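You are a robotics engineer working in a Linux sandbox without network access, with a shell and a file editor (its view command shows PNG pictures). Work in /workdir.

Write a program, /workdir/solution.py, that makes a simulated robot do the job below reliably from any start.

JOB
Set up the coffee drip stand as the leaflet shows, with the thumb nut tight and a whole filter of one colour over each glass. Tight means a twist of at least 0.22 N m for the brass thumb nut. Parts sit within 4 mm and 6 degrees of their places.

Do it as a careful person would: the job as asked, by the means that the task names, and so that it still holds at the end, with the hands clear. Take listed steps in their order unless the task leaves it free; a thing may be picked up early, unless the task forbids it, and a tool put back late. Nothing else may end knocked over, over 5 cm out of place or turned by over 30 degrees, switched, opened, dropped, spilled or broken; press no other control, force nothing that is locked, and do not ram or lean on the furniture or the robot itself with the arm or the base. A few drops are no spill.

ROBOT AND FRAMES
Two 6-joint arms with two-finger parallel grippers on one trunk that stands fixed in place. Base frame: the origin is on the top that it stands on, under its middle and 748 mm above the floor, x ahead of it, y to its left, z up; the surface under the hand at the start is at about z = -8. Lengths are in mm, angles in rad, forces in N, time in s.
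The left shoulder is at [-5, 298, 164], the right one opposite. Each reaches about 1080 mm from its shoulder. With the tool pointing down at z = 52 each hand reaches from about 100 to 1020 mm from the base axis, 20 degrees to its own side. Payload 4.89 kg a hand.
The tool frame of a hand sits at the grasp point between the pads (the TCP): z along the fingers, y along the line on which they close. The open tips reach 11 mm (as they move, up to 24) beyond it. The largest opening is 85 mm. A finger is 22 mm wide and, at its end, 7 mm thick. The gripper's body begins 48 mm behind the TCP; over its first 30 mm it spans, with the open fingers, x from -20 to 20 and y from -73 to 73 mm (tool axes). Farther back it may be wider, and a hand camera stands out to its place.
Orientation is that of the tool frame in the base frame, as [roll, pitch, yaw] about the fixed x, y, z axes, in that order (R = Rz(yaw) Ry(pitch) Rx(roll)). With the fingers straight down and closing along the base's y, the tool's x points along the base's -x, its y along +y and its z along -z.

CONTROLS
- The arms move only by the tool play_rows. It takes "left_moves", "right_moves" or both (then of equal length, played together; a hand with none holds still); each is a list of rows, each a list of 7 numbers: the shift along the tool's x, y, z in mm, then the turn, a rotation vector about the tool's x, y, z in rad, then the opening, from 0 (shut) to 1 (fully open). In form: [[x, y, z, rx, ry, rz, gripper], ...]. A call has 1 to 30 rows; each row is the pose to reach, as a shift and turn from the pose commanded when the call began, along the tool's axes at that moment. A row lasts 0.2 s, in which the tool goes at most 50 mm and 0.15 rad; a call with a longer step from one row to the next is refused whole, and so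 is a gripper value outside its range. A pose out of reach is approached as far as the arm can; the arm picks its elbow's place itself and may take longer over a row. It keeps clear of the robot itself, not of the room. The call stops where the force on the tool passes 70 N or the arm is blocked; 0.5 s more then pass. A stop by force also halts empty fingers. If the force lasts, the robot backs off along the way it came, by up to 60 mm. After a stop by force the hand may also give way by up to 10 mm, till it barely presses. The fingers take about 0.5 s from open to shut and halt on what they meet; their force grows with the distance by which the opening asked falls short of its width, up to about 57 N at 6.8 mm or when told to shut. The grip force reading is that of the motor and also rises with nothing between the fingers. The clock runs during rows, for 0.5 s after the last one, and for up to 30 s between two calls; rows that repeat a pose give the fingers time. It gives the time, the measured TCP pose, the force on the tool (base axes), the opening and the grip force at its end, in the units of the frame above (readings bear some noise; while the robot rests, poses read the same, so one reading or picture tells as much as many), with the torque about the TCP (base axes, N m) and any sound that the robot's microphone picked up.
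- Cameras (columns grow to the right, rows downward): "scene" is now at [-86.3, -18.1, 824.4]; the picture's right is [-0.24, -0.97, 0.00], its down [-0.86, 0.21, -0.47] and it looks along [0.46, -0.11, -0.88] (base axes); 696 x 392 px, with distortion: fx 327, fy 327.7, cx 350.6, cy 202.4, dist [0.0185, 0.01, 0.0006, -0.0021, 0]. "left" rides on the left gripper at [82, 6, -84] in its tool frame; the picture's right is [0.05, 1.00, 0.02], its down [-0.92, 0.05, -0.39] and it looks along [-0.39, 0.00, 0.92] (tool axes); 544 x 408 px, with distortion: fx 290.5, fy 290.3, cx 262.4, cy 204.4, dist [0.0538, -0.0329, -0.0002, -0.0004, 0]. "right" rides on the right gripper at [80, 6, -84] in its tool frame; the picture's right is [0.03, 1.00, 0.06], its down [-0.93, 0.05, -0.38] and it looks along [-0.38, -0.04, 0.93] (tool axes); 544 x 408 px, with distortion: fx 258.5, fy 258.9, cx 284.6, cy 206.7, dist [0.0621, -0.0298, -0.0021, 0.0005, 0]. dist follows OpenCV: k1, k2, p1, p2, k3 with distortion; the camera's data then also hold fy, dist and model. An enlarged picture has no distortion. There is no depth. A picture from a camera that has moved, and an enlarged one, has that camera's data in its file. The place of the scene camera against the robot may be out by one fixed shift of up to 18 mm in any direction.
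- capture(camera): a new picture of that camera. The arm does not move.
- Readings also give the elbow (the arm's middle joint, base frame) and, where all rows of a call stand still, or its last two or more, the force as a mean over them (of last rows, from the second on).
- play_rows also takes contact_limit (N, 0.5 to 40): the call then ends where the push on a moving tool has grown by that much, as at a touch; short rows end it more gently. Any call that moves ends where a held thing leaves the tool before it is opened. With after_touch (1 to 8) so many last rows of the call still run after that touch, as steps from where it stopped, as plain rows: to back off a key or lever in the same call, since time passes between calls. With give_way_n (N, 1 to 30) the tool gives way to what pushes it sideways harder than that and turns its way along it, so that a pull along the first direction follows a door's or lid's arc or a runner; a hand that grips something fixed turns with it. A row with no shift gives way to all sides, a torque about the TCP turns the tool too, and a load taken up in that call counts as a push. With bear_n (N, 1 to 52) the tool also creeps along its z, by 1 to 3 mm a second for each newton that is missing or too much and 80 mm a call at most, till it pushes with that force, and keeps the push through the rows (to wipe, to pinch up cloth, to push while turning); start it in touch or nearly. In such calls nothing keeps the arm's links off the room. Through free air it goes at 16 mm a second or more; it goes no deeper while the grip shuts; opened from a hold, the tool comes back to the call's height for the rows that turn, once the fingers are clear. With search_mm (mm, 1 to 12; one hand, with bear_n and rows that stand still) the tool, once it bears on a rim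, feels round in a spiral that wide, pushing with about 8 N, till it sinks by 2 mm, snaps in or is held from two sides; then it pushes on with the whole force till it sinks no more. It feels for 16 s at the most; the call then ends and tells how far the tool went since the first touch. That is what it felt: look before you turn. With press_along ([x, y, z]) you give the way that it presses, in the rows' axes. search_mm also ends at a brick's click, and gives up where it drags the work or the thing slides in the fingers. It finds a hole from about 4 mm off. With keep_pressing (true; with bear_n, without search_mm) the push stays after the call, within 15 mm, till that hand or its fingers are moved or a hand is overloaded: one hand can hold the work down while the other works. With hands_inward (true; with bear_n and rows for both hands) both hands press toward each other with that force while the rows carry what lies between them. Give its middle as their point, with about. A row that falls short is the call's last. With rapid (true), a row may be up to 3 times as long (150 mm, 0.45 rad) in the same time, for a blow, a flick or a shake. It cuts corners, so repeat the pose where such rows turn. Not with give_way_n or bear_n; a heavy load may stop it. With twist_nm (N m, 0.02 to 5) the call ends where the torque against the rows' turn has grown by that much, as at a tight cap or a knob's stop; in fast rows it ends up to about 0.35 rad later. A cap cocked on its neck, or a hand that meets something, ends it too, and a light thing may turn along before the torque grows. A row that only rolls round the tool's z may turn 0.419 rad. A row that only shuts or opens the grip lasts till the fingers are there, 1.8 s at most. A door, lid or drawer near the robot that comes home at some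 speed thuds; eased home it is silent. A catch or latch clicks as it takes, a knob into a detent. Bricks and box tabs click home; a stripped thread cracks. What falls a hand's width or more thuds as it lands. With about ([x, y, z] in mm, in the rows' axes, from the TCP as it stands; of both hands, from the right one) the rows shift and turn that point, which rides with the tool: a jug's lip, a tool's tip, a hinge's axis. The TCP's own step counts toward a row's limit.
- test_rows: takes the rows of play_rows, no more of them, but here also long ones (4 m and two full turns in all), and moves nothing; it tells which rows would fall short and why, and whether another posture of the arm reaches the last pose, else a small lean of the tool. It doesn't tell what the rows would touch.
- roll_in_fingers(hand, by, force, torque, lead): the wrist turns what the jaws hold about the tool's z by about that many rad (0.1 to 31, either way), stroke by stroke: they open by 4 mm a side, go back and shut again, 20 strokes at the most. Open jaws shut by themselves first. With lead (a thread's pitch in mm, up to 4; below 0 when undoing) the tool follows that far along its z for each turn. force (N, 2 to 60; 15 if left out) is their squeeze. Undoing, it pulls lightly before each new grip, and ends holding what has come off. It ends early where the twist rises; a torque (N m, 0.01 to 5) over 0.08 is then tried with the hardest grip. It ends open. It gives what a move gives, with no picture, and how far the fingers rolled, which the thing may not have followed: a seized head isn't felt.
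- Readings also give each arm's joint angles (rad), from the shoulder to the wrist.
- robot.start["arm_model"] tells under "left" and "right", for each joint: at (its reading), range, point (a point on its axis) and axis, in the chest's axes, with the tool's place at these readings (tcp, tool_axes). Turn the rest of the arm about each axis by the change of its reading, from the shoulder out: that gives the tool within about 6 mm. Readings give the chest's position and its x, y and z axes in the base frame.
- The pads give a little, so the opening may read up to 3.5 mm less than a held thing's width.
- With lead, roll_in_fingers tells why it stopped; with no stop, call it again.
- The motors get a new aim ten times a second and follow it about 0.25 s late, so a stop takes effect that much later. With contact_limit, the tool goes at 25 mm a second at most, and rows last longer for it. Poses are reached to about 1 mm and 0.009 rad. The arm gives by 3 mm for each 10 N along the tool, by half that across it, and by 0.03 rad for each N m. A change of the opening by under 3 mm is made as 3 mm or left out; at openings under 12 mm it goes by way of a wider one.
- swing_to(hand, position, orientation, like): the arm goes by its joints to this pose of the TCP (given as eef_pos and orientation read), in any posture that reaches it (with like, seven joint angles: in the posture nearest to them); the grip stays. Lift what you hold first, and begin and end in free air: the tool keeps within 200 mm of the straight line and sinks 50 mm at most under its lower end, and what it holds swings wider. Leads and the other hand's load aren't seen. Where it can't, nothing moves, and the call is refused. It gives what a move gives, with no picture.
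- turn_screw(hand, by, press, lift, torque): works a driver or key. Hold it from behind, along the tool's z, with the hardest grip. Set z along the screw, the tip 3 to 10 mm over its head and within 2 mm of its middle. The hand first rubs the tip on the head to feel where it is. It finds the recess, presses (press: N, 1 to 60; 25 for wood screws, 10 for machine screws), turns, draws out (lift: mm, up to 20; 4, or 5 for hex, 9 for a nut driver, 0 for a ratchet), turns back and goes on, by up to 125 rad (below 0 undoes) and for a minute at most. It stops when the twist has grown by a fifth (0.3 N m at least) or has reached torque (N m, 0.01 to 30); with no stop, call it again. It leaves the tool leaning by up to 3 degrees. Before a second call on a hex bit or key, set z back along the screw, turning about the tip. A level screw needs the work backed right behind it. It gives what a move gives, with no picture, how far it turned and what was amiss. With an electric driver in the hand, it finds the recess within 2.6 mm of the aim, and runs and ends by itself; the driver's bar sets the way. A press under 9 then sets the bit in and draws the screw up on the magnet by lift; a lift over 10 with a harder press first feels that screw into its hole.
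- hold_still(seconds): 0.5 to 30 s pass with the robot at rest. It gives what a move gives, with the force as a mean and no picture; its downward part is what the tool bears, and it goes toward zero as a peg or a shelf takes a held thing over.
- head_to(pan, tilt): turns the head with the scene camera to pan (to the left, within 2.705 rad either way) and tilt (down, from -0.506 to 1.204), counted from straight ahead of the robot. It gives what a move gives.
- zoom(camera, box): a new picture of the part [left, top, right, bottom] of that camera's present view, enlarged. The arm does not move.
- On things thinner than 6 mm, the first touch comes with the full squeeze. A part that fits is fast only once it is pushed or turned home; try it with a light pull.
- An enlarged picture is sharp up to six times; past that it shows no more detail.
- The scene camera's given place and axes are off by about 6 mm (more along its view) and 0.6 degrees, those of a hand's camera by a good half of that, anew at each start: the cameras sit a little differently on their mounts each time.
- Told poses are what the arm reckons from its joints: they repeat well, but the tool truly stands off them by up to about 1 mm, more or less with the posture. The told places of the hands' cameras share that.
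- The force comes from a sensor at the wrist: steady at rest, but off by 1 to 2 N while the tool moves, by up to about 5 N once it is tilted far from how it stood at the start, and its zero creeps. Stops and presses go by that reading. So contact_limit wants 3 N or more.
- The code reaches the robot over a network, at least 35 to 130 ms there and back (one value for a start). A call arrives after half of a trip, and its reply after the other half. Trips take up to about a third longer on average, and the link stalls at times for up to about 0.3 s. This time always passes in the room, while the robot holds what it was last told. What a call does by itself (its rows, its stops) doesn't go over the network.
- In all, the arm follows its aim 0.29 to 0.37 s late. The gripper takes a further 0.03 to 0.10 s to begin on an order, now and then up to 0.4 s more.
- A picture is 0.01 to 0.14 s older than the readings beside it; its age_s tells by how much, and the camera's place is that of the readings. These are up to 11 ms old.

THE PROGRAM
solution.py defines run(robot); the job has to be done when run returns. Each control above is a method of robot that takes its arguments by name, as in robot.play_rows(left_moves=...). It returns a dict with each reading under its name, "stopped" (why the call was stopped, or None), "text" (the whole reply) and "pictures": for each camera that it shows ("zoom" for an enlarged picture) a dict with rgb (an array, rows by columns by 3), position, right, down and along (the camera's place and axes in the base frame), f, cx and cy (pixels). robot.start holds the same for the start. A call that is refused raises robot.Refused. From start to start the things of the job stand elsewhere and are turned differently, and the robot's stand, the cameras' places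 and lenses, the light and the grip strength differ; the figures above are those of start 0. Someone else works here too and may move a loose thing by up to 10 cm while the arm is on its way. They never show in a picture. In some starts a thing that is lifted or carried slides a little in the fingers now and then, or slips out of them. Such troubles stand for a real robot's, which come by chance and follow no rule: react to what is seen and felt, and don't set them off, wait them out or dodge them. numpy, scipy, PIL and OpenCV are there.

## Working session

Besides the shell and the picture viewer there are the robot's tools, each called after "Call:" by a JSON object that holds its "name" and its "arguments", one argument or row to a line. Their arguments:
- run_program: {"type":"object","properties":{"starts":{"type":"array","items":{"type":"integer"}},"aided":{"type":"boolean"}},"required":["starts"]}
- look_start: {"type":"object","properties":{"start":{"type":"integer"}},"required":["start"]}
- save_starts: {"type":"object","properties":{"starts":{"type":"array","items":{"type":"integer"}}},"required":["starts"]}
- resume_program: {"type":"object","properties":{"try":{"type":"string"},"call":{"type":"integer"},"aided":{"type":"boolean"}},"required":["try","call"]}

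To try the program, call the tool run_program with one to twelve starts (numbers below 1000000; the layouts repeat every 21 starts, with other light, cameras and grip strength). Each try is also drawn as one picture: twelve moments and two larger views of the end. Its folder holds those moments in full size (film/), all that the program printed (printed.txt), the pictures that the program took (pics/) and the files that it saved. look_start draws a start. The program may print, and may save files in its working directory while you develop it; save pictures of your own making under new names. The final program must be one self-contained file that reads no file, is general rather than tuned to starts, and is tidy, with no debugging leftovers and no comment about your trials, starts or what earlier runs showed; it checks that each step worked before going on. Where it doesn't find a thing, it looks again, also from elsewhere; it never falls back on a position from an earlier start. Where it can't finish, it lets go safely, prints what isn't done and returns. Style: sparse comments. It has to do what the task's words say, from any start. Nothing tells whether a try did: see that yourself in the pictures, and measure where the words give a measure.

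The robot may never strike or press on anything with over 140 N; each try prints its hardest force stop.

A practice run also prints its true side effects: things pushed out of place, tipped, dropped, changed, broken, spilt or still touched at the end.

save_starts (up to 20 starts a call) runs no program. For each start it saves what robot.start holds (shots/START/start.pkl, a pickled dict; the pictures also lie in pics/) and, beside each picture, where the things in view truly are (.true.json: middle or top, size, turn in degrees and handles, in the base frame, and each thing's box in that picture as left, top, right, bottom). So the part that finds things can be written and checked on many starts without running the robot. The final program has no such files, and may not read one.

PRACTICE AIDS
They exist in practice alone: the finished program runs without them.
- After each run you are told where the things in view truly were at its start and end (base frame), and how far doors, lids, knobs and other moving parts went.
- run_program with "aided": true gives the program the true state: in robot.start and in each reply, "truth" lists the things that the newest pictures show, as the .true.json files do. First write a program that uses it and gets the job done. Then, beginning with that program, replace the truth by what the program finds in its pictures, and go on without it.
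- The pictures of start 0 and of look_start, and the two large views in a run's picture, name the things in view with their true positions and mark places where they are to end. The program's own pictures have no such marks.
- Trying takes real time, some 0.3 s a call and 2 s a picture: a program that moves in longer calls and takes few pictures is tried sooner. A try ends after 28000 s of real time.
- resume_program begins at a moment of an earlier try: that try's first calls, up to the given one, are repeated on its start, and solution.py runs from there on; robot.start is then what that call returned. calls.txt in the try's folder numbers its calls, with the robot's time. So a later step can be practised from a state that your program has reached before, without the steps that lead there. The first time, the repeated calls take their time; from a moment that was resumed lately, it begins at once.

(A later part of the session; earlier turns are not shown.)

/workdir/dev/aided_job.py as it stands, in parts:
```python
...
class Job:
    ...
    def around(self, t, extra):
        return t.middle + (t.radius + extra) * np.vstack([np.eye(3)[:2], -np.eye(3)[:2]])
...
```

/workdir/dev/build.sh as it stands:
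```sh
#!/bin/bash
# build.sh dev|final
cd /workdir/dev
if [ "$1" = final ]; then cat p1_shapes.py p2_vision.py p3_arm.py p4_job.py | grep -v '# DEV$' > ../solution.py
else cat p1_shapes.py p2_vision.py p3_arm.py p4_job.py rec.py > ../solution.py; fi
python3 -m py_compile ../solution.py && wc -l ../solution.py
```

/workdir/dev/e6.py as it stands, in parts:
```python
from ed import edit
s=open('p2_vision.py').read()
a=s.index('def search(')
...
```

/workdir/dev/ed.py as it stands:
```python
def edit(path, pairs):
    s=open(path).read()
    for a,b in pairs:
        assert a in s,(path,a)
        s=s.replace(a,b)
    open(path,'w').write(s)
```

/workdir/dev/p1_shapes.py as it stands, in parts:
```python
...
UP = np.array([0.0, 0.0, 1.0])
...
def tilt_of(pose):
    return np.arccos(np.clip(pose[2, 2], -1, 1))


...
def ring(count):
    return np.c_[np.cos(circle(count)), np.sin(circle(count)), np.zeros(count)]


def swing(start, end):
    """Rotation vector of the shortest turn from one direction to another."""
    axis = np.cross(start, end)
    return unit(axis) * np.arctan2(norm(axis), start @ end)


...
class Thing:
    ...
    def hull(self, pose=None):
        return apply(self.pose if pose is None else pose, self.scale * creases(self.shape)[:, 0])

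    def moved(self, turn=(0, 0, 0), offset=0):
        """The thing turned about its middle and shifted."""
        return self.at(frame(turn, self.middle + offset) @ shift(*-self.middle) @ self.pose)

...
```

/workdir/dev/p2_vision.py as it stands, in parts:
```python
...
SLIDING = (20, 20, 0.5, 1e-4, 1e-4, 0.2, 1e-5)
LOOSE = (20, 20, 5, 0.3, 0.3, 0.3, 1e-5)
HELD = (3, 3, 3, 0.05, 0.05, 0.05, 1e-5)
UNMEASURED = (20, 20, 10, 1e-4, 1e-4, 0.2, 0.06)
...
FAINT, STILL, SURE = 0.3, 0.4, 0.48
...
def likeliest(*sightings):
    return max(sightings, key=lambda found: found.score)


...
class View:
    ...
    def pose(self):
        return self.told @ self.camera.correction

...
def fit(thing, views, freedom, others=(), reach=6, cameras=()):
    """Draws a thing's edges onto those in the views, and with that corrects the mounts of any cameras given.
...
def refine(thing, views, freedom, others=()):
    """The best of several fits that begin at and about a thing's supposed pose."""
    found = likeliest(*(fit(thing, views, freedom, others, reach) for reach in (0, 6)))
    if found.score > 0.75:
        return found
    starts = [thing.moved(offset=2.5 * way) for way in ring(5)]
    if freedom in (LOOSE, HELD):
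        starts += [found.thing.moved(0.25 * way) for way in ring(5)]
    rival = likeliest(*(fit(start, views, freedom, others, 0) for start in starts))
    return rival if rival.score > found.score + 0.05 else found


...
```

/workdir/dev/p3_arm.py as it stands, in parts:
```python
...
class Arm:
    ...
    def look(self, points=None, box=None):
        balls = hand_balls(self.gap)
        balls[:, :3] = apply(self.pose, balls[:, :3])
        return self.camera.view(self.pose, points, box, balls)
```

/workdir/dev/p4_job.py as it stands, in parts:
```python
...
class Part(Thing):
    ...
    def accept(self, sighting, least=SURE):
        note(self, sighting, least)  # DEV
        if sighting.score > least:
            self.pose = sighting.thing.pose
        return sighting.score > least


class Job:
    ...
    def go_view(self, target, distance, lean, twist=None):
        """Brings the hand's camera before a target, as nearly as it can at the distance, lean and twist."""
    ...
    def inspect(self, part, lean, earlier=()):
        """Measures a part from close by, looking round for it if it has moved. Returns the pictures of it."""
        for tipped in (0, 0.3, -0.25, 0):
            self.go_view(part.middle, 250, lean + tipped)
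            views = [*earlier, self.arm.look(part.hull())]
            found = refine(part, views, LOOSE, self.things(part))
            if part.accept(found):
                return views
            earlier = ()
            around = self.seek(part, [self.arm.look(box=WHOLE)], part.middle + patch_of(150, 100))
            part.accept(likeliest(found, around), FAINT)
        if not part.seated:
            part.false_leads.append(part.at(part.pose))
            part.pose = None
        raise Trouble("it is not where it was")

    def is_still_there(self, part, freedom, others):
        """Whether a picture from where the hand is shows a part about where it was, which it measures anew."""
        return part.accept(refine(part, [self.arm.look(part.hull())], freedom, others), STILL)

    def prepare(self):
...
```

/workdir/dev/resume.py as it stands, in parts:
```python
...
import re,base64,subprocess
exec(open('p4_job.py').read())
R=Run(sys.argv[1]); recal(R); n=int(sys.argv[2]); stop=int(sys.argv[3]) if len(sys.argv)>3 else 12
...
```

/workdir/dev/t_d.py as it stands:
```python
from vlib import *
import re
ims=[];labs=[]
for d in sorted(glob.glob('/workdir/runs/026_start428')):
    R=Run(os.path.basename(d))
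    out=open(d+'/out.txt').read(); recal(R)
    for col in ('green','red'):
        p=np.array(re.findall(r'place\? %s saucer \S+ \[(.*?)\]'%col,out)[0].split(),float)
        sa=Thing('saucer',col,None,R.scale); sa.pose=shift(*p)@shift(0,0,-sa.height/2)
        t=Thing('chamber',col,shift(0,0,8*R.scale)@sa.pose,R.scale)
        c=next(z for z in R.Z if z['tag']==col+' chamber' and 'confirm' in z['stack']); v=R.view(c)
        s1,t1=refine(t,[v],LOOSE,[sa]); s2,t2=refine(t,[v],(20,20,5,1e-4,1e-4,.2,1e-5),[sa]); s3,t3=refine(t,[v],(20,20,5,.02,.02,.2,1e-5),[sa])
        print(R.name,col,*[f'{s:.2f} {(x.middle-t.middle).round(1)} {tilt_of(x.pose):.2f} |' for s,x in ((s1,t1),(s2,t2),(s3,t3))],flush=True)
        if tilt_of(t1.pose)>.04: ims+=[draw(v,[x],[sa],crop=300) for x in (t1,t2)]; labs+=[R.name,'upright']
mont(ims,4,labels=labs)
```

```bash
cd /workdir/dev && mkdir -p old/v035 && cp p?_*.py old/v035/ && python3 - <<'E'
from ed import edit
edit('p2_vision.py',[
('''LOOSE = (20, 20, 5, 0.3, 0.3, 0.3, 1e-5)
''','''LEVEL = (20, 20, 5, 0.02, 0.02, 0.3, 1e-5)
LOOSE = (20, 20, 5, 0.3, 0.3, 0.3, 1e-5)
'''),
('''    """The best of several fits that begin at and about a thing's supposed pose."""
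    found = likeliest(*(fit(thing, views, freedom, others, reach) for reach in (0, 6)))
    if found.score > 0.75:
        return found
    starts = [thing.moved(offset=2.5 * way) for way in ring(5)]
    if freedom in (LOOSE, HELD):
        starts += [found.thing.moved(0.25 * way) for way in ring(5)]
    rival = likeliest(*(fit(start, views, freedom, others, 0) for start in starts))
    return rival if rival.score > found.score + 0.05 else found
''','''    """The best of several fits that begin at and about a thing's supposed pose; in doubt, a level one."""
    found = likeliest(*(fit(thing, views, freedom, others, reach) for reach in (0, 6)))
    if found.score < 0.75:
        starts = [thing.moved(offset=2.5 * way) for way in ring(5)]
        if freedom in (LOOSE, HELD):
            starts += [found.thing.moved(0.25 * way) for way in ring(5)]
        rival = likeliest(*(fit(start, views, freedom, others, 0) for start in starts))
        if rival.score > found.score + 0.05:
            found = rival
    if freedom == LOOSE and 0.04 < tilt_of(found.thing.pose) < 0.3:
        level = refine(thing.moved(swing(thing.pose[:3, 2], UP)), views, LEVEL, others)
        if level.score > found.score - 0.02:
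            found = level
    return found
''')])
edit('p4_job.py',[
('''        for tipped in (0, 0.3, -0.25, 0):
            self.go_view(part.middle, 250, lean + tipped)
''','''        distance = 250
        for tipped in (0, -0.25, 0.3, 0):
            self.go_view(part.middle, distance, lean + tipped)
'''),
('''            part.accept(likeliest(found, around), FAINT)
''','''            part.accept(likeliest(found, around), FAINT)
            distance = 250 if max(found.score - 0.1, around.score) > FAINT else 430
'''),
('''        return part.accept(refine(part, [self.arm.look(part.hull())], freedom, others), STILL)
''','''        found = refine(part, [self.arm.look(part.hull())], freedom, others)
        return part.accept(found, FAINT if part is self.arm.load else STILL)
'''),
])
E
grep -n "seek\|inspect" ../runs/026_start428/out.txt | head -20; sed -n '/wooden bridge #0/,/wooden bridge #1/p' ../runs/026_start428/out.txt; grep -h "LOW" ../runs/026_*/out.txt | grep -v by_feet | head -40
```

```text
20:  inspect clear glass 0.84 [ 207.6 -670.4   28.9] tilt 0 d [ 0.3 -0.3  1.6]
28:  inspect clear glass 0.86 [ 364.8 -292.9   42.2] tilt 0 d [-0.2  0.5 -1.2]
31:  inspect clear glass 0.85 [ 291.1 -700.1   29.4] tilt 0 d [ 0.2 -0.5  2.7]
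39:  inspect clear glass 0.82 [ 398.6 -149.8   42. ] tilt 0 d [ 0.2  0.5 -1.3]
42:  inspect wooden bridge 0.86 [ 249.  -194.3   -3. ] tilt 0 d [ 0.1 -0.9  0.7]
47:  inspect wooden bridge 0.00 LOW [ 248.9 -194.4   -3.1] tilt 0 d [0. 0. 0.]
48:  inspect wooden bridge 0.17 LOW [ 197.5 -202.7   -2.4] tilt 0 d [-51.4  -8.3   0.7]
49:  inspect wooden bridge 0.00 LOW [ 248.9 -194.4   -3.1] tilt 0 d [0. 0. 0.]
50:  inspect wooden bridge 0.12 LOW [ 197.7 -202.8   -2.7] tilt 0 d [-51.2  -8.5   0.5]
51:  inspect wooden bridge 0.00 LOW [ 248.9 -194.4   -3.1] tilt 0 d [0. 0. 0.]
52:  inspect wooden bridge 0.22 LOW [ 178.7 -207.7   -1.6] tilt 1 d [-70.2 -13.3   1.5]
53:  inspect wooden bridge 0.00 LOW [ 248.9 -194.4   -3.1] tilt 0 d [0. 0. 0.]
54:  inspect wooden bridge 0.14 LOW [156.5 -62.4  -2.3] tilt 1 d [-92.4 132.    0.8]
67:  inspect wooden bridge 0.85 [ 170.1 -208.    -3.2] tilt 0 d [ 0.  -0.8  0.4]
75:  inspect wooden bridge 0.78 [ 381.8 -221.3  102.4] tilt 1 d [-0.4 -0.3 -0.1]
78:  inspect brass nut 0.97 [351.5 238.    4. ] tilt 6 d [0.8 0.  1.1]
86:  inspect brass nut 0.79 [ 381.3 -221.1  125.1] tilt 1 d [-0.3 -0.4  1.5]
108:  inspect brass nut 0.96 [ 381.1 -221.   117.1] tilt 4 d [ 0.5 -1.3  1.5]
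111:  inspect green saucer 0.85 [359.2  -4.6   5.1] tilt 2 d [ 0.2 -0.1  1.6]
119:  inspect green saucer 0.82 [ 365.1 -292.1  112. ] tilt 0 d [-0.3  0.2  1. ]
129 t=203 wooden bridge #0
  inspect wooden bridge 0.86 [ 249.  -194.3   -3. ] tilt 0 d [ 0.1 -0.9  0.7]
  pick wooden bridge 0.86 [ 248.9 -194.4   -3.1] tilt 0 d [-0.1 -0.1 -0.2]
  pick? wooden bridge 0.00 LOW [ 248.9 -194.4   -3.1] tilt 0 d [0. 0. 0.]
wooden bridge: it has moved
138 t=213 wooden bridge #1
  inspect green chamber 0.00 LOW [ 230.7 -502.5   20.5] tilt 5 d [ 0.1 -1.3  0.5]
  measure_hold? green press 0.06 LOW [ 500.1 -258.8  259.2] tilt 13 d [4.  4.8 3.4]
  place? green chamber 0.00 LOW [ 458.3 -263.   149.4] tilt 0 d [0. 0. 0.]
  inspect green press 0.00 LOW [ 479.3 -129.4    8.8] tilt 0 d [0. 0. 0.]
  inspect green press 0.00 LOW [ 479.3 -129.4    8.8] tilt 0 d [0. 0. 0.]
  inspect green press 0.00 LOW [ 479.3 -129.4    8.8] tilt 0 d [0. 0. 0.]
  inspect green press 0.14 LOW [ 514.4 -175.1   11.7] tilt 124 d [ 35.1 -45.8   2.9]
  inspect green press 0.00 LOW [ 479.3 -129.4    8.8] tilt 0 d [0. 0. 0.]
  inspect green press 0.09 LOW [ 311.2 -251.3   12.3] tilt 130 d [-168.1 -121.9    3.5]
  inspect green press 0.00 LOW [ 479.3 -129.4    8.8] tilt 0 d [0. 0. 0.]
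  inspect green press 0.00 LOW [ 479.3 -129.4    8.8] tilt 0 d [0. 0. 0.]
  inspect green press 0.00 LOW [ 530.1 -111.8   11.1] tilt 6 d [0. 0. 0.]
  inspect green press 0.07 LOW [ 338.3 -183.3   14.8] tilt 7 d [-191.8  -71.6    3.7]
  inspect green press 0.00 LOW [ 530.1 -111.8   11.1] tilt 6 d [0. 0. 0.]
  inspect green press 0.00 LOW [ 530.1 -111.8   11.1] tilt 6 d [0. 0. 0.]
  inspect green press 0.00 LOW [ 530.1 -111.8   11.1] tilt 6 d [0. 0. 0.]
  inspect green press 0.08 LOW [ 319.2 -165.6   11.4] tilt 3 d [-210.9  -53.8    0.4]
  inspect green press 0.00 LOW [ 530.1 -111.8   11.1] tilt 6 d [0. 0. 0.]
  inspect green press 0.00 LOW [ 530.1 -111.8   11.1] tilt 6 d [0. 0. 0.]
  find_parts green press 0.28 LOW [451.2  21.1  12.3] tilt 131 
  inspect green press 0.00 LOW [ 542.8 -140.6   13.1] tilt 11 d [0. 0. 0.]
  inspect green press 0.00 LOW [ 542.8 -140.6   13.1] tilt 11 d [0. 0. 0.]
  inspect green press 0.00 LOW [ 542.8 -140.6   13.1] tilt 11 d [0. 0. 0.]
  inspect green press 0.00 LOW [ 542.8 -140.6   13.1] tilt 11 d [0. 0. 0.]
  inspect green press 0.00 LOW [ 542.8 -140.6   13.1] tilt 11 d [0. 0. 0.]
  inspect green press 0.09 LOW [ 329.3 -195.2   10.6] tilt 118 d [-213.6  -54.6   -2.5]
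  inspect green press 0.00 LOW [ 542.8 -140.6   13.1] tilt 11 d [0. 0. 0.]
  inspect green press 0.11 LOW [ 333.9 -110.4   10.9] tilt 128 d [-209.    30.2   -2.2]
  measure_hold? brass nut 0.40 LOW [381.5 132.7 160.2] tilt 4 d [-0.4 -0.1  0.4]
  pick? wooden bridge 0.00 LOW [ 248.9 -194.4   -3.1] tilt 0 d [0. 0. 0.]
  inspect wooden bridge 0.00 LOW [ 248.9 -194.4   -3.1] tilt 0 d [0. 0. 0.]
  inspect wooden bridge 0.17 LOW [ 197.5 -202.7   -2.4] tilt 0 d [-51.4  -8.3   0.7]
  inspect wooden bridge 0.00 LOW [ 248.9 -194.4   -3.1] tilt 0 d [0. 0. 0.]
  inspect wooden bridge 0.12 LOW [ 197.7 -202.8   -2.7] tilt 0 d [-51.2  -8.5   0.5]
  inspect wooden bridge 0.00 LOW [ 248.9 -194.4   -3.1] tilt 0 d [0. 0. 0.]
  inspect wooden bridge 0.22 LOW [ 178.7 -207.7   -1.6] tilt 1 d [-70.2 -13.3   1.5]
  inspect wooden bridge 0.00 LOW [ 248.9 -194.4   -3.1] tilt 0 d [0. 0. 0.]
  inspect wooden bridge 0.14 LOW [156.5 -62.4  -2.3] tilt 1 d [-92.4 132.    0.8]
```

```bash
cd /workdir/dev && python3 - <<'E'
from ed import edit
edit('p4_job.py',[("distance = 250 if max(found.score - 0.1, around.score) > FAINT else 430","distance = 250 if around.score > SURE else 430")])
E
sed -i "s/026_start428/026_start42[458]/" t_d.py && timeout 500 python3 t_d.py 2>&1 | grep -v Traceback | head -8; ./build.sh dev
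```

```text
026_start424 green 0.67 [-0.2 -0.6  0. ] 0.01 | 0.64 [-0.1 -0.6  0.1] 0.00 | 0.67 [-0.2 -0.6  0.1] 0.01 |
026_start424 red 0.63 [0.4 0.7 0.4] 0.01 | 0.68 [ 0.3  0.7 -0. ] 0.00 | 0.63 [0.4 0.7 0.4] 0.01 |
026_start425 green 0.69 [0.1 0.6 0.1] 0.01 | 0.68 [ 0.2  0.9 -0.9] 0.00 | 0.70 [-0.   0.9  0.1] 0.01 |
026_start425 red 0.71 [-0.4  0.2  0.4] 0.01 | 0.69 [-0.4  0.2  0.2] 0.00 | 0.71 [-0.5  0.2  0.3] 0.01 |
026_start428 green 0.66 [0.2 0.1 0.5] 0.01 | 0.63 [0.1 0.1 0.3] 0.00 | 0.66 [0.2 0.2 0.4] 0.01 |
026_start428 red 0.77 [-0.3  0.3  0.8] 0.01 | 0.75 [-0.3  0.1  0.7] 0.00 | 0.77 [-0.3  0.3  0.8] 0.01 |
  File "/workdir/dev/t_d.py", line 15, in <module>
    mont(ims,4,labels=labs)
1547 ../solution.py
```

Call:
{"name": "run_program", "arguments": {
  "starts": [442,463,433,454,437,438,423,426,427,435,439,440]
}}

```text
start 442: the program ran to its end; ended at 713 s after 493 calls; force stops 0; side effects: none; picture: runs/036_start442/film.png
truly, at the start (base frame, mm): phin stand base middle [442.0, -184.0, 64.0], turned -79.0 degrees; filter bridge middle [221.0, -195.0, 1.0], turned 28.0 degrees; red phin saucer middle [244.0, 15.0, 9.0], turned 131.0 degrees; red phin chamber middle [241.0, 247.0, 24.0], turned -101.0 degrees; red phin press middle [340.0, 96.0, 12.0], turned -55.0 degrees; red phin lid middle [263.0, 114.0, 13.0], turned -47.0 degrees; tasting glass middle [338.0, 204.0, 37.0], turned -48.0 degrees; green phin saucer middle [368.0, -430.0, 8.0], turned -169.0 degrees; green phin press middle [330.0, -680.0, 11.0], turned 149.0 degrees; tasting glass middle [418.0, -635.0, 37.0], turned -112.0 degrees; brass thumb nut middle [271.0, 177.0, 7.0], turned 121.0 degrees; drip stand leaflet middle [670.0, -83.0,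 127.0], turned -81.0 degrees; yellow t-shirt middle [612.0, 333.0, 41.0], its own corners (two of the hem, then the upper outer ends) [[686.0, 288.0, -4.0], [657.0, 348.0, -5.0], [587.0, 443.0, -5.0], [689.0, 370.0, -5.0]], the middle of its top edge [614.0, 389.0, 66.0], 12% lying open; slate parts tray middle [290.0, 133.0, 1.0], turned -90.0 degrees
truly, at the end (base frame, mm): phin stand base middle [442.0, -184.0, 64.0], turned -79.0 degrees; filter bridge middle [442.0, -184.0, 116.0], turned 101.0 degrees; red phin saucer middle [426.0, -104.0, 125.0], turned 103.0 degrees; red phin chamber middle [426.0, -105.0, 150.0], turned -128.0 degrees; red phin lid middle [426.0, -104.0, 184.0], turned -59.0 degrees; tasting glass middle [457.0, -263.0, 51.0], turned -84.0 degrees; green phin saucer middle [457.0, -263.0, 125.0], turned -137.0 degrees; green phin chamber middle [457.0, -262.0, 150.0], turned -120.0 degrees; green phin lid middle [457.0, -262.0, 184.0], turned 30.0 degrees; tasting glass middle [425.0, -104.0, 51.0], turned 4.0 degrees; brass thumb nut middle [442.0, -184.0, 130.0], turned 95.0 degrees

start 463: the program ran to its end; ended at 745 s after 498 calls; force stops 0; side effects: none; picture: runs/036_start463/film.png
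truly, at the start (base frame, mm): phin stand base middle [442.0, -184.0, 64.0], turned -79.0 degrees; filter bridge middle [221.0, -195.0, 1.0], turned 28.0 degrees; red phin saucer middle [244.0, 15.0, 9.0], turned 131.0 degrees; red phin chamber middle [241.0, 247.0, 24.0], turned -101.0 degrees; red phin press middle [340.0, 96.0, 12.0], turned -55.0 degrees; red phin lid middle [263.0, 114.0, 13.0], turned -47.0 degrees; tasting glass middle [338.0, 204.0, 37.0], turned -48.0 degrees; green phin saucer middle [377.0, -428.0, 8.0], turned -160.0 degrees; green phin chamber middle [232.0, -501.0, 20.0], turned 169.0 degrees; green phin press middle [331.0, -680.0, 11.0], turned 149.0 degrees; tasting glass middle [420.0, -635.0, 37.0], turned -112.0 degrees; brass thumb nut middle [271.0, 177.0, 7.0], turned 121.0 degrees; drip stand leaflet middle [670.0, -83.0, 127.0], turned -81.0 degrees; yellow t-shirt middle [612.0, 333.0, 41.0], its own corners (two of the hem, then the upper outer ends) [[686.0, 288.0, -4.0], [657.0, 348.0, -5.0], [587.0, 443.0, -5.0], [689.0, 370.0, -5.0]], the middle of its top edge [614.0, 389.0, 66.0], 12% lying open; slate parts tray middle [290.0, 133.0, 1.0], turned -90.0 degrees
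truly, at the end (base frame, mm): phin stand base middle [442.0, -184.0, 64.0], turned -79.0 degrees; filter bridge middle [441.0, -184.0, 116.0], turned 102.0 degrees; red phin saucer middle [425.0, -105.0, 125.0], turned 98.0 degrees; red phin chamber middle [425.0, -106.0, 150.0], turned -134.0 degrees; red phin lid middle [425.0, -106.0, 184.0], turned -50.0 degrees; tasting glass middle [426.0, -106.0, 51.0], turned -81.0 degrees; green phin saucer middle [458.0, -263.0, 125.0], turned -135.0 degrees; green phin chamber middle [459.0, -263.0, 150.0], turned -140.0 degrees; green phin lid middle [459.0, -262.0, 184.0], turned 41.0 degrees; tasting glass middle [458.0, -263.0, 51.0], turned -116.0 degrees; brass thumb nut middle [442.0, -184.0, 130.0], turned 100.0 degrees

start 433: the program ran to its end; ended at 711 s after 482 calls; force stops 0; side effects: none; picture: runs/036_start433/film.png
truly, at the start (base frame, mm): phin stand base middle [392.0, 225.0, 64.0], turned -99.0 degrees; filter bridge middle [224.0, 261.0, 0.0], turned -95.0 degrees; green phin saucer middle [209.0, -12.0, 7.0], turned 171.0 degrees; green phin chamber middle [216.0, -201.0, 23.0], turned -89.0 degrees; green phin press middle [308.0, -57.0, 11.0], turned 20.0 degrees; green phin lid middle [115.0, -107.0, 8.0], turned 147.0 degrees; tasting glass middle [295.0, 672.0, 29.0], turned -4.0 degrees; red phin saucer middle [227.0, 419.0, 18.0], turned -86.0 degrees; red phin chamber middle [188.0, 636.0, 26.0], turned -20.0 degrees; red phin press middle [389.0, 513.0, 7.0], turned -153.0 degrees; tasting glass middle [285.0, -217.0, 36.0], turned -92.0 degrees; brass thumb nut middle [232.0, 670.0, 7.0], turned -176.0 degrees; drip stand leaflet middle [642.0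, 184.0, 126.0], turned -82.0 degrees; yellow t-shirt middle [593.0, 701.0, 40.0], its own corners (two of the hem, then the upper outer ends) [[665.0, 653.0, -5.0], [639.0, 713.0, -5.0], [575.0, 813.0, -5.0], [672.0, 733.0, -5.0]], the middle of its top edge [598.0, 757.0, 65.0], 12% lying open
truly, at the end (base frame, mm): phin stand base middle [392.0, 225.0, 64.0], turned -99.0 degrees; filter bridge middle [392.0, 225.0, 115.0], turned -99.0 degrees; green phin saucer middle [404.0, 305.0, 124.0], turned -130.0 degrees; green phin chamber middle [405.0, 304.0, 149.0], turned -67.0 degrees; green phin lid middle [405.0, 304.0, 183.0], turned 153.0 degrees; tasting glass middle [380.0, 146.0, 50.0], turned -99.0 degrees; red phin saucer middle [380.0, 146.0, 124.0], turned -139.0 degrees; red phin chamber middle [379.0, 146.0, 149.0], turned -134.0 degrees; red phin press middle [380.0, 145.0, 153.0], turned 175.0 degrees; red phin lid middle [379.0, 145.0, 183.0], turned -91.0 degrees; tasting glass middle [404.0, 305.0, 50.0], turned -54.0 degrees; brass thumb nut middle [392.0, 225.0, 130.0], turned -34.0 degrees

start 454: the simulator could not run this start; take another

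start 437: the program ran to its end; ended at 658 s after 443 calls; force stops 0; side effects: none; picture: runs/036_start437/film.png
truly, at the start (base frame, mm): phin stand base middle [402.0, 171.0, 62.0], turned -137.0 degrees; filter bridge middle [202.0, 173.0, 5.0], turned -87.0 degrees; green phin saucer middle [219.0, 403.0, 11.0], turned -162.0 degrees; green phin chamber middle [215.0, 612.0, 26.0], turned 63.0 degrees; green phin press middle [310.0, 358.0, 16.0], turned -2.0 degrees; green phin lid middle [-1.0, -116.0, 12.0], turned 76.0 degrees; tasting glass middle [317.0, 534.0, 38.0], turned -84.0 degrees; red phin saucer middle [269.0, -47.0, 12.0], turned 176.0 degrees; red phin chamber middle [194.0, -277.0, 26.0], turned 24.0 degrees; red phin press middle [250.0, -325.0, 16.0], turned -158.0 degrees; tasting glass middle [294.0, -267.0, 38.0], turned -120.0 degrees; brass thumb nut middle [253.0, 656.0, 10.0], turned 168.0 degrees; drip stand leaflet middle [645.0, 146.0, 132.0], turned -87.0 degrees; yellow t-shirt middle [601.0, 645.0, 45.0], its own corners (two of the hem, then the upper outer ends) [[671.0, 594.0, 0.0], [647.0, 656.0, 0.0], [586.0, 757.0, 0.0], [681.0, 675.0, 0.0]], the middle of its top edge [608.0, 700.0, 71.0], 12% lying open; teal shorts middle [615.0, -289.0, 33.0], its own corners (two of the hem, then the upper outer ends) [[570.0, -280.0, 1.0], [581.0, -410.0, 1.0], [686.0, -406.0, 5.0], [708.0, -258.0, 1.0]], the middle of its top edge [637.0, -365.0, 1.0], 18% lying open
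truly, at the end (base frame, mm): phin stand base middle [401.0, 171.0, 62.0], turned -137.0 degrees; filter bridge middle [401.0, 171.0, 108.0], turned -137.0 degrees; green phin saucer middle [454.0, 220.0, 116.0], turned 166.0 degrees; green phin chamber middle [453.0, 219.0, 139.0], turned -29.0 degrees; green phin lid middle [454.0, 219.0, 169.0], turned 45.0 degrees; tasting glass middle [454.0, 220.0, 50.0], turned -117.0 degrees; red phin saucer middle [349.0, 121.0, 116.0], turned -162.0 degrees; red phin chamber middle [349.0, 122.0, 139.0], turned 67.0 degrees; red phin lid middle [349.0, 123.0, 169.0], turned 131.0 degrees; tasting glass middle [349.0, 122.0, 50.0], turned -48.0 degrees; brass thumb nut middle [401.0, 171.0, 121.0], turned 90.0 degrees

start 438: the program ran to its end; ended at 561 s after 334 calls; force stops 0; side effects: none; picture: runs/036_start438/film.png
truly, at the start (base frame, mm): phin stand base middle [369.0, 243.0, 60.0], turned -85.0 degrees; filter bridge middle [143.0, 222.0, -3.0], turned 32.0 degrees; green phin saucer middle [313.0, -21.0, 6.0], turned 137.0 degrees; green phin chamber middle [165.0, -168.0, 21.0], turned -109.0 degrees; green phin press middle [259.0, -164.0, 9.0], turned -70.0 degrees; green phin lid middle [59.0, -130.0, 6.0], turned -140.0 degrees; tasting glass middle [347.0, 626.0, 33.0], turned -95.0 degrees; red phin saucer middle [242.0, 443.0, 9.0], turned 122.0 degrees; red phin chamber middle [260.0, 643.0, 21.0], turned -95.0 degrees; red phin press middle [335.0, 447.0, 9.0], turned -84.0 degrees; red phin lid middle [255.0, 561.0, 10.0], turned -95.0 degrees; tasting glass middle [230.0, -226.0, 33.0], turned -10.0 degrees; brass thumb nut middle [369.0, 700.0, 5.0],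 turned 122.0 degrees; drip stand leaflet middle [593.0, 229.0, 124.0], turned -105.0 degrees; navy parts tray middle [230.0, -115.0, -2.0], turned -109.0 degrees
truly, at the end (base frame, mm): phin stand base middle [369.0, 243.0, 60.0], turned -85.0 degrees; filter bridge middle [436.0, 151.0, 20.0], turned 78.0 degrees; green phin saucer middle [313.0, -21.0, 6.0], turned 137.0 degrees; green phin chamber middle [165.0, -168.0, 21.0], turned -109.0 degrees; green phin press middle [259.0, -164.0, 9.0], turned -70.0 degrees; green phin lid middle [59.0, -130.0, 6.0], turned -140.0 degrees; tasting glass middle [377.0, 165.0, 46.0], turned 166.0 degrees; red phin saucer middle [242.0, 443.0, 9.0], turned 122.0 degrees; red phin chamber middle [260.0, 643.0, 21.0], turned -95.0 degrees; red phin press middle [335.0, 447.0, 9.0], turned -84.0 degrees; red phin lid middle [255.0, 561.0, 10.0], turned -95.0 degrees; tasting glass middle [362.0, 321.0, 46.0], turned 40.0 degrees; brass thumb nut middle [369.0, 700.0, 5.0], turned 122.0 degrees

start 423: the program ran to its end; ended at 646 s after 451 calls; force stops 0; side effects: none; picture: runs/036_start423/film.png
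truly, at the start (base frame, mm): phin stand base middle [386.0, 178.0, 63.0], turned -92.0 degrees; filter bridge middle [260.0, 182.0, -2.0], turned -99.0 degrees; red phin saucer middle [282.0, -15.0, 6.0], turned -72.0 degrees; red phin chamber middle [298.0, 624.0, 22.0], turned -127.0 degrees; red phin press middle [375.0, 460.0, 10.0], turned -133.0 degrees; red phin lid middle [288.0, 548.0, 11.0], turned -64.0 degrees; tasting glass middle [392.0, 610.0, 35.0], turned -3.0 degrees; green phin saucer middle [287.0, 403.0, 6.0], turned 151.0 degrees; green phin chamber middle [190.0, -237.0, 26.0], turned -24.0 degrees; green phin press middle [303.0, -96.0, 10.0], turned 117.0 degrees; green phin lid middle [240.0, -120.0, 10.0], turned -106.0 degrees; tasting glass middle [278.0, -225.0, 35.0], turned -20.0 degrees; brass thumb nut middle [386.0, 673.0, 4.0], turned -166.0 degrees; drip stand leaflet middle [634.0, 116.0, 125.0], turned -78.0 degrees; navy parts tray middle [259.0, -147.0, -2.0], turned -98.0 degrees; teal shorts middle [623.0, -287.0, 26.0], its own corners (two of the hem, then the upper outer ends) [[579.0, -272.0, -6.0], [576.0, -403.0, -7.0], [681.0, -410.0, -2.0], [719.0, -265.0, -6.0]], the middle of its top edge [637.0, -364.0, -6.0], 18% lying open
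truly, at the end (base frame, mm): phin stand base middle [386.0, 178.0, 63.0], turned -92.0 degrees; filter bridge middle [387.0, 178.0, 115.0], turned -92.0 degrees; red phin saucer middle [391.0, 260.0, 125.0], turned -25.0 degrees; red phin chamber middle [391.0, 260.0, 150.0], turned 155.0 degrees; red phin lid middle [391.0, 260.0, 184.0], turned -126.0 degrees; tasting glass middle [389.0, 259.0, 49.0], turned -110.0 degrees; green phin saucer middle [384.0, 97.0, 125.0], turned 89.0 degrees; green phin chamber middle [385.0, 97.0, 150.0], turned 3.0 degrees; green phin lid middle [384.0, 96.0, 184.0], turned -94.0 degrees; tasting glass middle [384.0, 96.0, 49.0], turned 22.0 degrees; brass thumb nut middle [386.0, 178.0, 130.0], turned -69.0 degrees

start 426: the program ran to its end; ended at 699 s after 459 calls; force stops 0; side effects: none; picture: runs/036_start426/film.png
truly, at the start (base frame, mm): phin stand base middle [434.0, -146.0, 59.0], turned 167.0 degrees; filter bridge middle [185.0, -295.0, 0.0], turned -80.0 degrees; red phin saucer middle [259.0, -4.0, 8.0], turned -146.0 degrees; red phin chamber middle [286.0, 157.0, 22.0], turned 180.0 degrees; red phin press middle [287.0, 78.0, 11.0], turned 80.0 degrees; red phin lid middle [194.0, 113.0, 12.0], turned 89.0 degrees; tasting glass middle [187.0, 232.0, 34.0], turned 6.0 degrees; green phin saucer middle [408.0, -413.0, 12.0], turned -98.0 degrees; green phin press middle [297.0, -414.0, 11.0], turned 63.0 degrees; brass thumb nut middle [248.0, 230.0, 6.0], turned 73.0 degrees; yellow t-shirt middle [555.0, 337.0, 41.0], its own corners (two of the hem, then the upper outer ends) [[633.0, 299.0, -4.0], [599.0, 356.0, -5.0], [521.0, 445.0, -5.0], [629.0, 380.0, -5.0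]], the middle of its top edge [552.0, 393.0, 66.0], 12% lying open; drip stand leaflet middle [680.0, -128.0, 127.0], turned -79.0 degrees; slate parts tray middle [237.0, 113.0, 1.0], turned -81.0 degrees
truly, at the end (base frame, mm): phin stand base middle [433.0, -146.0, 59.0], turned 167.0 degrees; filter bridge middle [433.0, -146.0, 107.0], turned 167.0 degrees; red phin saucer middle [506.0, -162.0, 116.0], turned 177.0 degrees; red phin chamber middle [505.0, -161.0, 139.0], turned 171.0 degrees; red phin lid middle [506.0, -160.0, 170.0], turned 97.0 degrees; tasting glass middle [361.0, -128.0, 47.0], turned 8.0 degrees; green phin saucer middle [360.0, -129.0, 116.0], turned -51.0 degrees; green phin chamber middle [360.0, -130.0, 139.0], turned 164.0 degrees; green phin lid middle [359.0, -130.0, 170.0], turned -71.0 degrees; brass thumb nut middle [433.0, -146.0, 121.0], turned 150.0 degrees

start 427: the program ran to its end; ended at 646 s after 446 calls; force stops 0; side effects: none; picture: runs/036_start427/film.png
truly, at the start (base frame, mm): phin stand base middle [383.0, 234.0, 61.0], turned 8.0 degrees; filter bridge middle [192.0, 179.0, 0.0], turned -85.0 degrees; green phin saucer middle [280.0, -5.0, 15.0], turned 102.0 degrees; green phin chamber middle [123.0, -86.0, 19.0], turned -8.0 degrees; green phin press middle [288.0, -136.0, 12.0], turned 97.0 degrees; green phin lid middle [211.0, -181.0, 12.0], turned -152.0 degrees; tasting glass middle [275.0, 655.0, 35.0], turned -26.0 degrees; red phin saucer middle [233.0, 429.0, 7.0], turned -81.0 degrees; red phin chamber middle [204.0, 587.0, 23.0], turned 22.0 degrees; red phin press middle [263.0, 566.0, 11.0], turned -3.0 degrees; red phin lid middle [195.0, 520.0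, 12.0], turned 78.0 degrees; tasting glass middle [158.0, -266.0, 35.0], turned -29.0 degrees; brass thumb nut middle [299.0, 459.0, 6.0], turned -125.0 degrees; drip stand leaflet middle [643.0, 191.0, 127.0], turned -87.0 degrees; navy parts tray middle [242.0, -156.0, 0.0], turned -104.0 degrees
truly, at the end (base frame, mm): phin stand base middle [383.0, 234.0, 61.0], turned 8.0 degrees; filter bridge middle [383.0, 234.0, 111.0], turned 8.0 degrees; green phin saucer middle [307.0, 222.0, 119.0], turned 127.0 degrees; green phin chamber middle [308.0, 223.0, 143.0], turned 0.0 degrees; green phin lid middle [308.0, 224.0, 176.0], turned -117.0 degrees; tasting glass middle [306.0, 223.0, 48.0], turned -123.0 degrees; red phin saucer middle [460.0, 245.0, 119.0], turned -132.0 degrees; red phin chamber middle [460.0, 244.0, 143.0], turned -74.0 degrees; red phin press middle [459.0, 245.0, 147.0], turned -68.0 degrees; red phin lid middle [460.0, 244.0, 176.0], turned -4.0 degrees; tasting glass middle [458.0, 246.0, 48.0], turned -50.0 degrees; brass thumb nut middle [383.0, 234.0, 124.0], turned -135.0 degrees

start 435: the program ran to its end; ended at 672 s after 450 calls; force stops 0; side effects: none; picture: runs/036_start435/film.png
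truly, at the start (base frame, mm): phin stand base middle [390.0, 140.0, 72.0], turned 145.0 degrees; filter bridge middle [207.0, 152.0, 6.0], turned -104.0 degrees; red phin saucer middle [282.0, 358.0, 13.0], turned -59.0 degrees; red phin chamber middle [316.0, 501.0, 30.0], turned 131.0 degrees; red phin press middle [343.0, 420.0, 18.0], turned 176.0 degrees; red phin lid middle [360.0, 341.0, 19.0], turned -55.0 degrees; tasting glass middle [127.0, -268.0, 44.0], turned 18.0 degrees; green phin saucer middle [242.0, -91.0, 13.0], turned -19.0 degrees; green phin chamber middle [393.0, 512.0, 30.0], turned -168.0 degrees; green phin press middle [244.0, -179.0, 18.0], turned 128.0 degrees; green phin lid middle [-42.0, -117.0, 14.0], turned -10.0 degrees; tasting glass middle [205.0, -276.0, 44.0], turned -137.0 degrees; brass thumb nut middle [285.0, 449.0, 12.0], turned 11.0 degrees; drip stand leaflet middle [638.0, 64.0, 132.0], turned -99.0 degrees
truly, at the end (base frame, mm): phin stand base middle [389.0, 140.0, 72.0], turned 145.0 degrees; filter bridge middle [390.0, 140.0, 125.0], turned -35.0 degrees; red phin saucer middle [458.0, 92.0, 135.0], turned -107.0 degrees; red phin chamber middle [458.0, 92.0, 161.0], turned 64.0 degrees; red phin press middle [459.0, 93.0, 164.0], turned 124.0 degrees; red phin lid middle [459.0, 93.0, 196.0], turned -96.0 degrees; tasting glass middle [458.0, 93.0, 58.0], turned 26.0 degrees; green phin saucer middle [323.0, 189.0, 135.0], turned -1.0 degrees; green phin chamber middle [323.0, 190.0, 161.0], turned 127.0 degrees; green phin lid middle [324.0, 190.0, 196.0], turned -15.0 degrees; tasting glass middle [322.0, 189.0, 58.0], turned -97.0 degrees; brass thumb nut middle [389.0, 140.0, 140.0], turned -23.0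 degrees

start 439: the program ran to its end; ended at 657 s after 465 calls; force stops 0; side effects: none; picture: runs/036_start439/film.png
truly, at the start (base frame, mm): phin stand base middle [471.0, -189.0, 62.0], turned -13.0 degrees; filter bridge middle [283.0, -226.0, 0.0], turned -81.0 degrees; green phin saucer middle [358.0, -427.0, 12.0], turned -108.0 degrees; green phin chamber middle [234.0, 205.0, 23.0], turned 100.0 degrees; green phin press middle [430.0, -524.0, 12.0], turned 22.0 degrees; green phin lid middle [219.0, -495.0, 8.0], turned 167.0 degrees; tasting glass middle [324.0, 158.0, 36.0], turned -86.0 degrees; red phin saucer middle [309.0, 11.0, 7.0], turned -82.0 degrees; red phin chamber middle [364.0, -536.0, 23.0], turned -176.0 degrees; red phin press middle [344.0, 82.0, 12.0], turned 32.0 degrees; red phin lid middle [249.0, 88.0, 12.0], turned -81.0 degrees; tasting glass middle [447.0, -590.0, 36.0], turned 106.0 degrees; brass thumb nut middle [343.0, 232.0, 7.0], turned 98.0 degrees; yellow t-shirt middle [626.0, 292.0, 41.0], its own corners (two of the hem, then the upper outer ends) [[702.0, 250.0, -4.0], [671.0, 308.0, -4.0], [599.0, 402.0, -5.0], [703.0, 331.0, -5.0]], the middle of its top edge [627.0, 348.0, 66.0], 12% lying open; drip stand leaflet middle [715.0, -124.0, 127.0], turned -82.0 degrees
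truly, at the end (base frame, mm): phin stand base middle [482.0, -279.0, 62.0], turned -15.0 degrees; filter bridge middle [482.0, -279.0, 112.0], turned -15.0 degrees; green phin saucer middle [406.0, -259.0, 121.0], turned -62.0 degrees; green phin chamber middle [406.0, -259.0, 144.0], turned 66.0 degrees; green phin lid middle [405.0, -259.0, 177.0], turned -134.0 degrees; tasting glass middle [557.0, -300.0, 49.0], turned 139.0 degrees; red phin saucer middle [556.0, -299.0, 121.0], turned -131.0 degrees; red phin chamber middle [556.0, -298.0, 144.0], turned -131.0 degrees; red phin lid middle [556.0, -299.0, 177.0], turned -95.0 degrees; tasting glass middle [407.0, -260.0, 49.0], turned 171.0 degrees; brass thumb nut middle [482.0, -279.0, 126.0], turned 91.0 degrees

start 440: the program ran to its end; ended at 631 s after 451 calls; force stops 0; side effects: none; picture: runs/036_start440/film.png
truly, at the start (base frame, mm): phin stand base middle [381.0, 203.0, 68.0], turned -101.0 degrees; filter bridge middle [229.0, 200.0, 2.0], turned -105.0 degrees; red phin saucer middle [255.0, 410.0, 14.0], turned 91.0 degrees; red phin chamber middle [345.0, 416.0, 26.0], turned 3.0 degrees; red phin press middle [341.0, 515.0, 14.0], turned 49.0 degrees; red phin lid middle [266.0, 547.0, 16.0], turned -103.0 degrees; tasting glass middle [372.0, 588.0, 40.0], turned -97.0 degrees; green phin saucer middle [252.0, -21.0, 9.0], turned -37.0 degrees; green phin chamber middle [76.0, -147.0, 22.0], turned 12.0 degrees; green phin press middle [290.0, -132.0, 14.0], turned -2.0 degrees; green phin lid middle [224.0, -121.0, 15.0], turned -87.0 degrees; tasting glass middle [294.0, -229.0, 40.0], turned -106.0 degrees; brass thumb nut middle [317.0, 603.0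, 8.0], turned -2.0 degrees; drip stand leaflet middle [615.0, 197.0, 128.0], turned -107.0 degrees; navy parts tray middle [266.0, -130.0, 2.0], turned -87.0 degrees
truly, at the end (base frame, mm): phin stand base middle [381.0, 203.0, 68.0], turned -101.0 degrees; filter bridge middle [381.0, 204.0, 121.0], turned -101.0 degrees; red phin saucer middle [398.0, 284.0, 131.0], turned 51.0 degrees; red phin chamber middle [398.0, 284.0, 157.0], turned -22.0 degrees; red phin press middle [399.0, 283.0, 160.0], turned 4.0 degrees; red phin lid middle [398.0, 284.0, 192.0], turned -159.0 degrees; tasting glass middle [397.0, 284.0, 54.0], turned -93.0 degrees; green phin saucer middle [366.0, 121.0, 131.0], turned -11.0 degrees; green phin chamber middle [366.0, 121.0, 157.0], turned 0.0 degrees; green phin lid middle [366.0, 120.0, 192.0], turned -69.0 degrees; tasting glass middle [365.0, 121.0, 54.0], turned -73.0 degrees; brass thumb nut middle [381.0, 203.0, 136.0], turned -137.0 degrees
```

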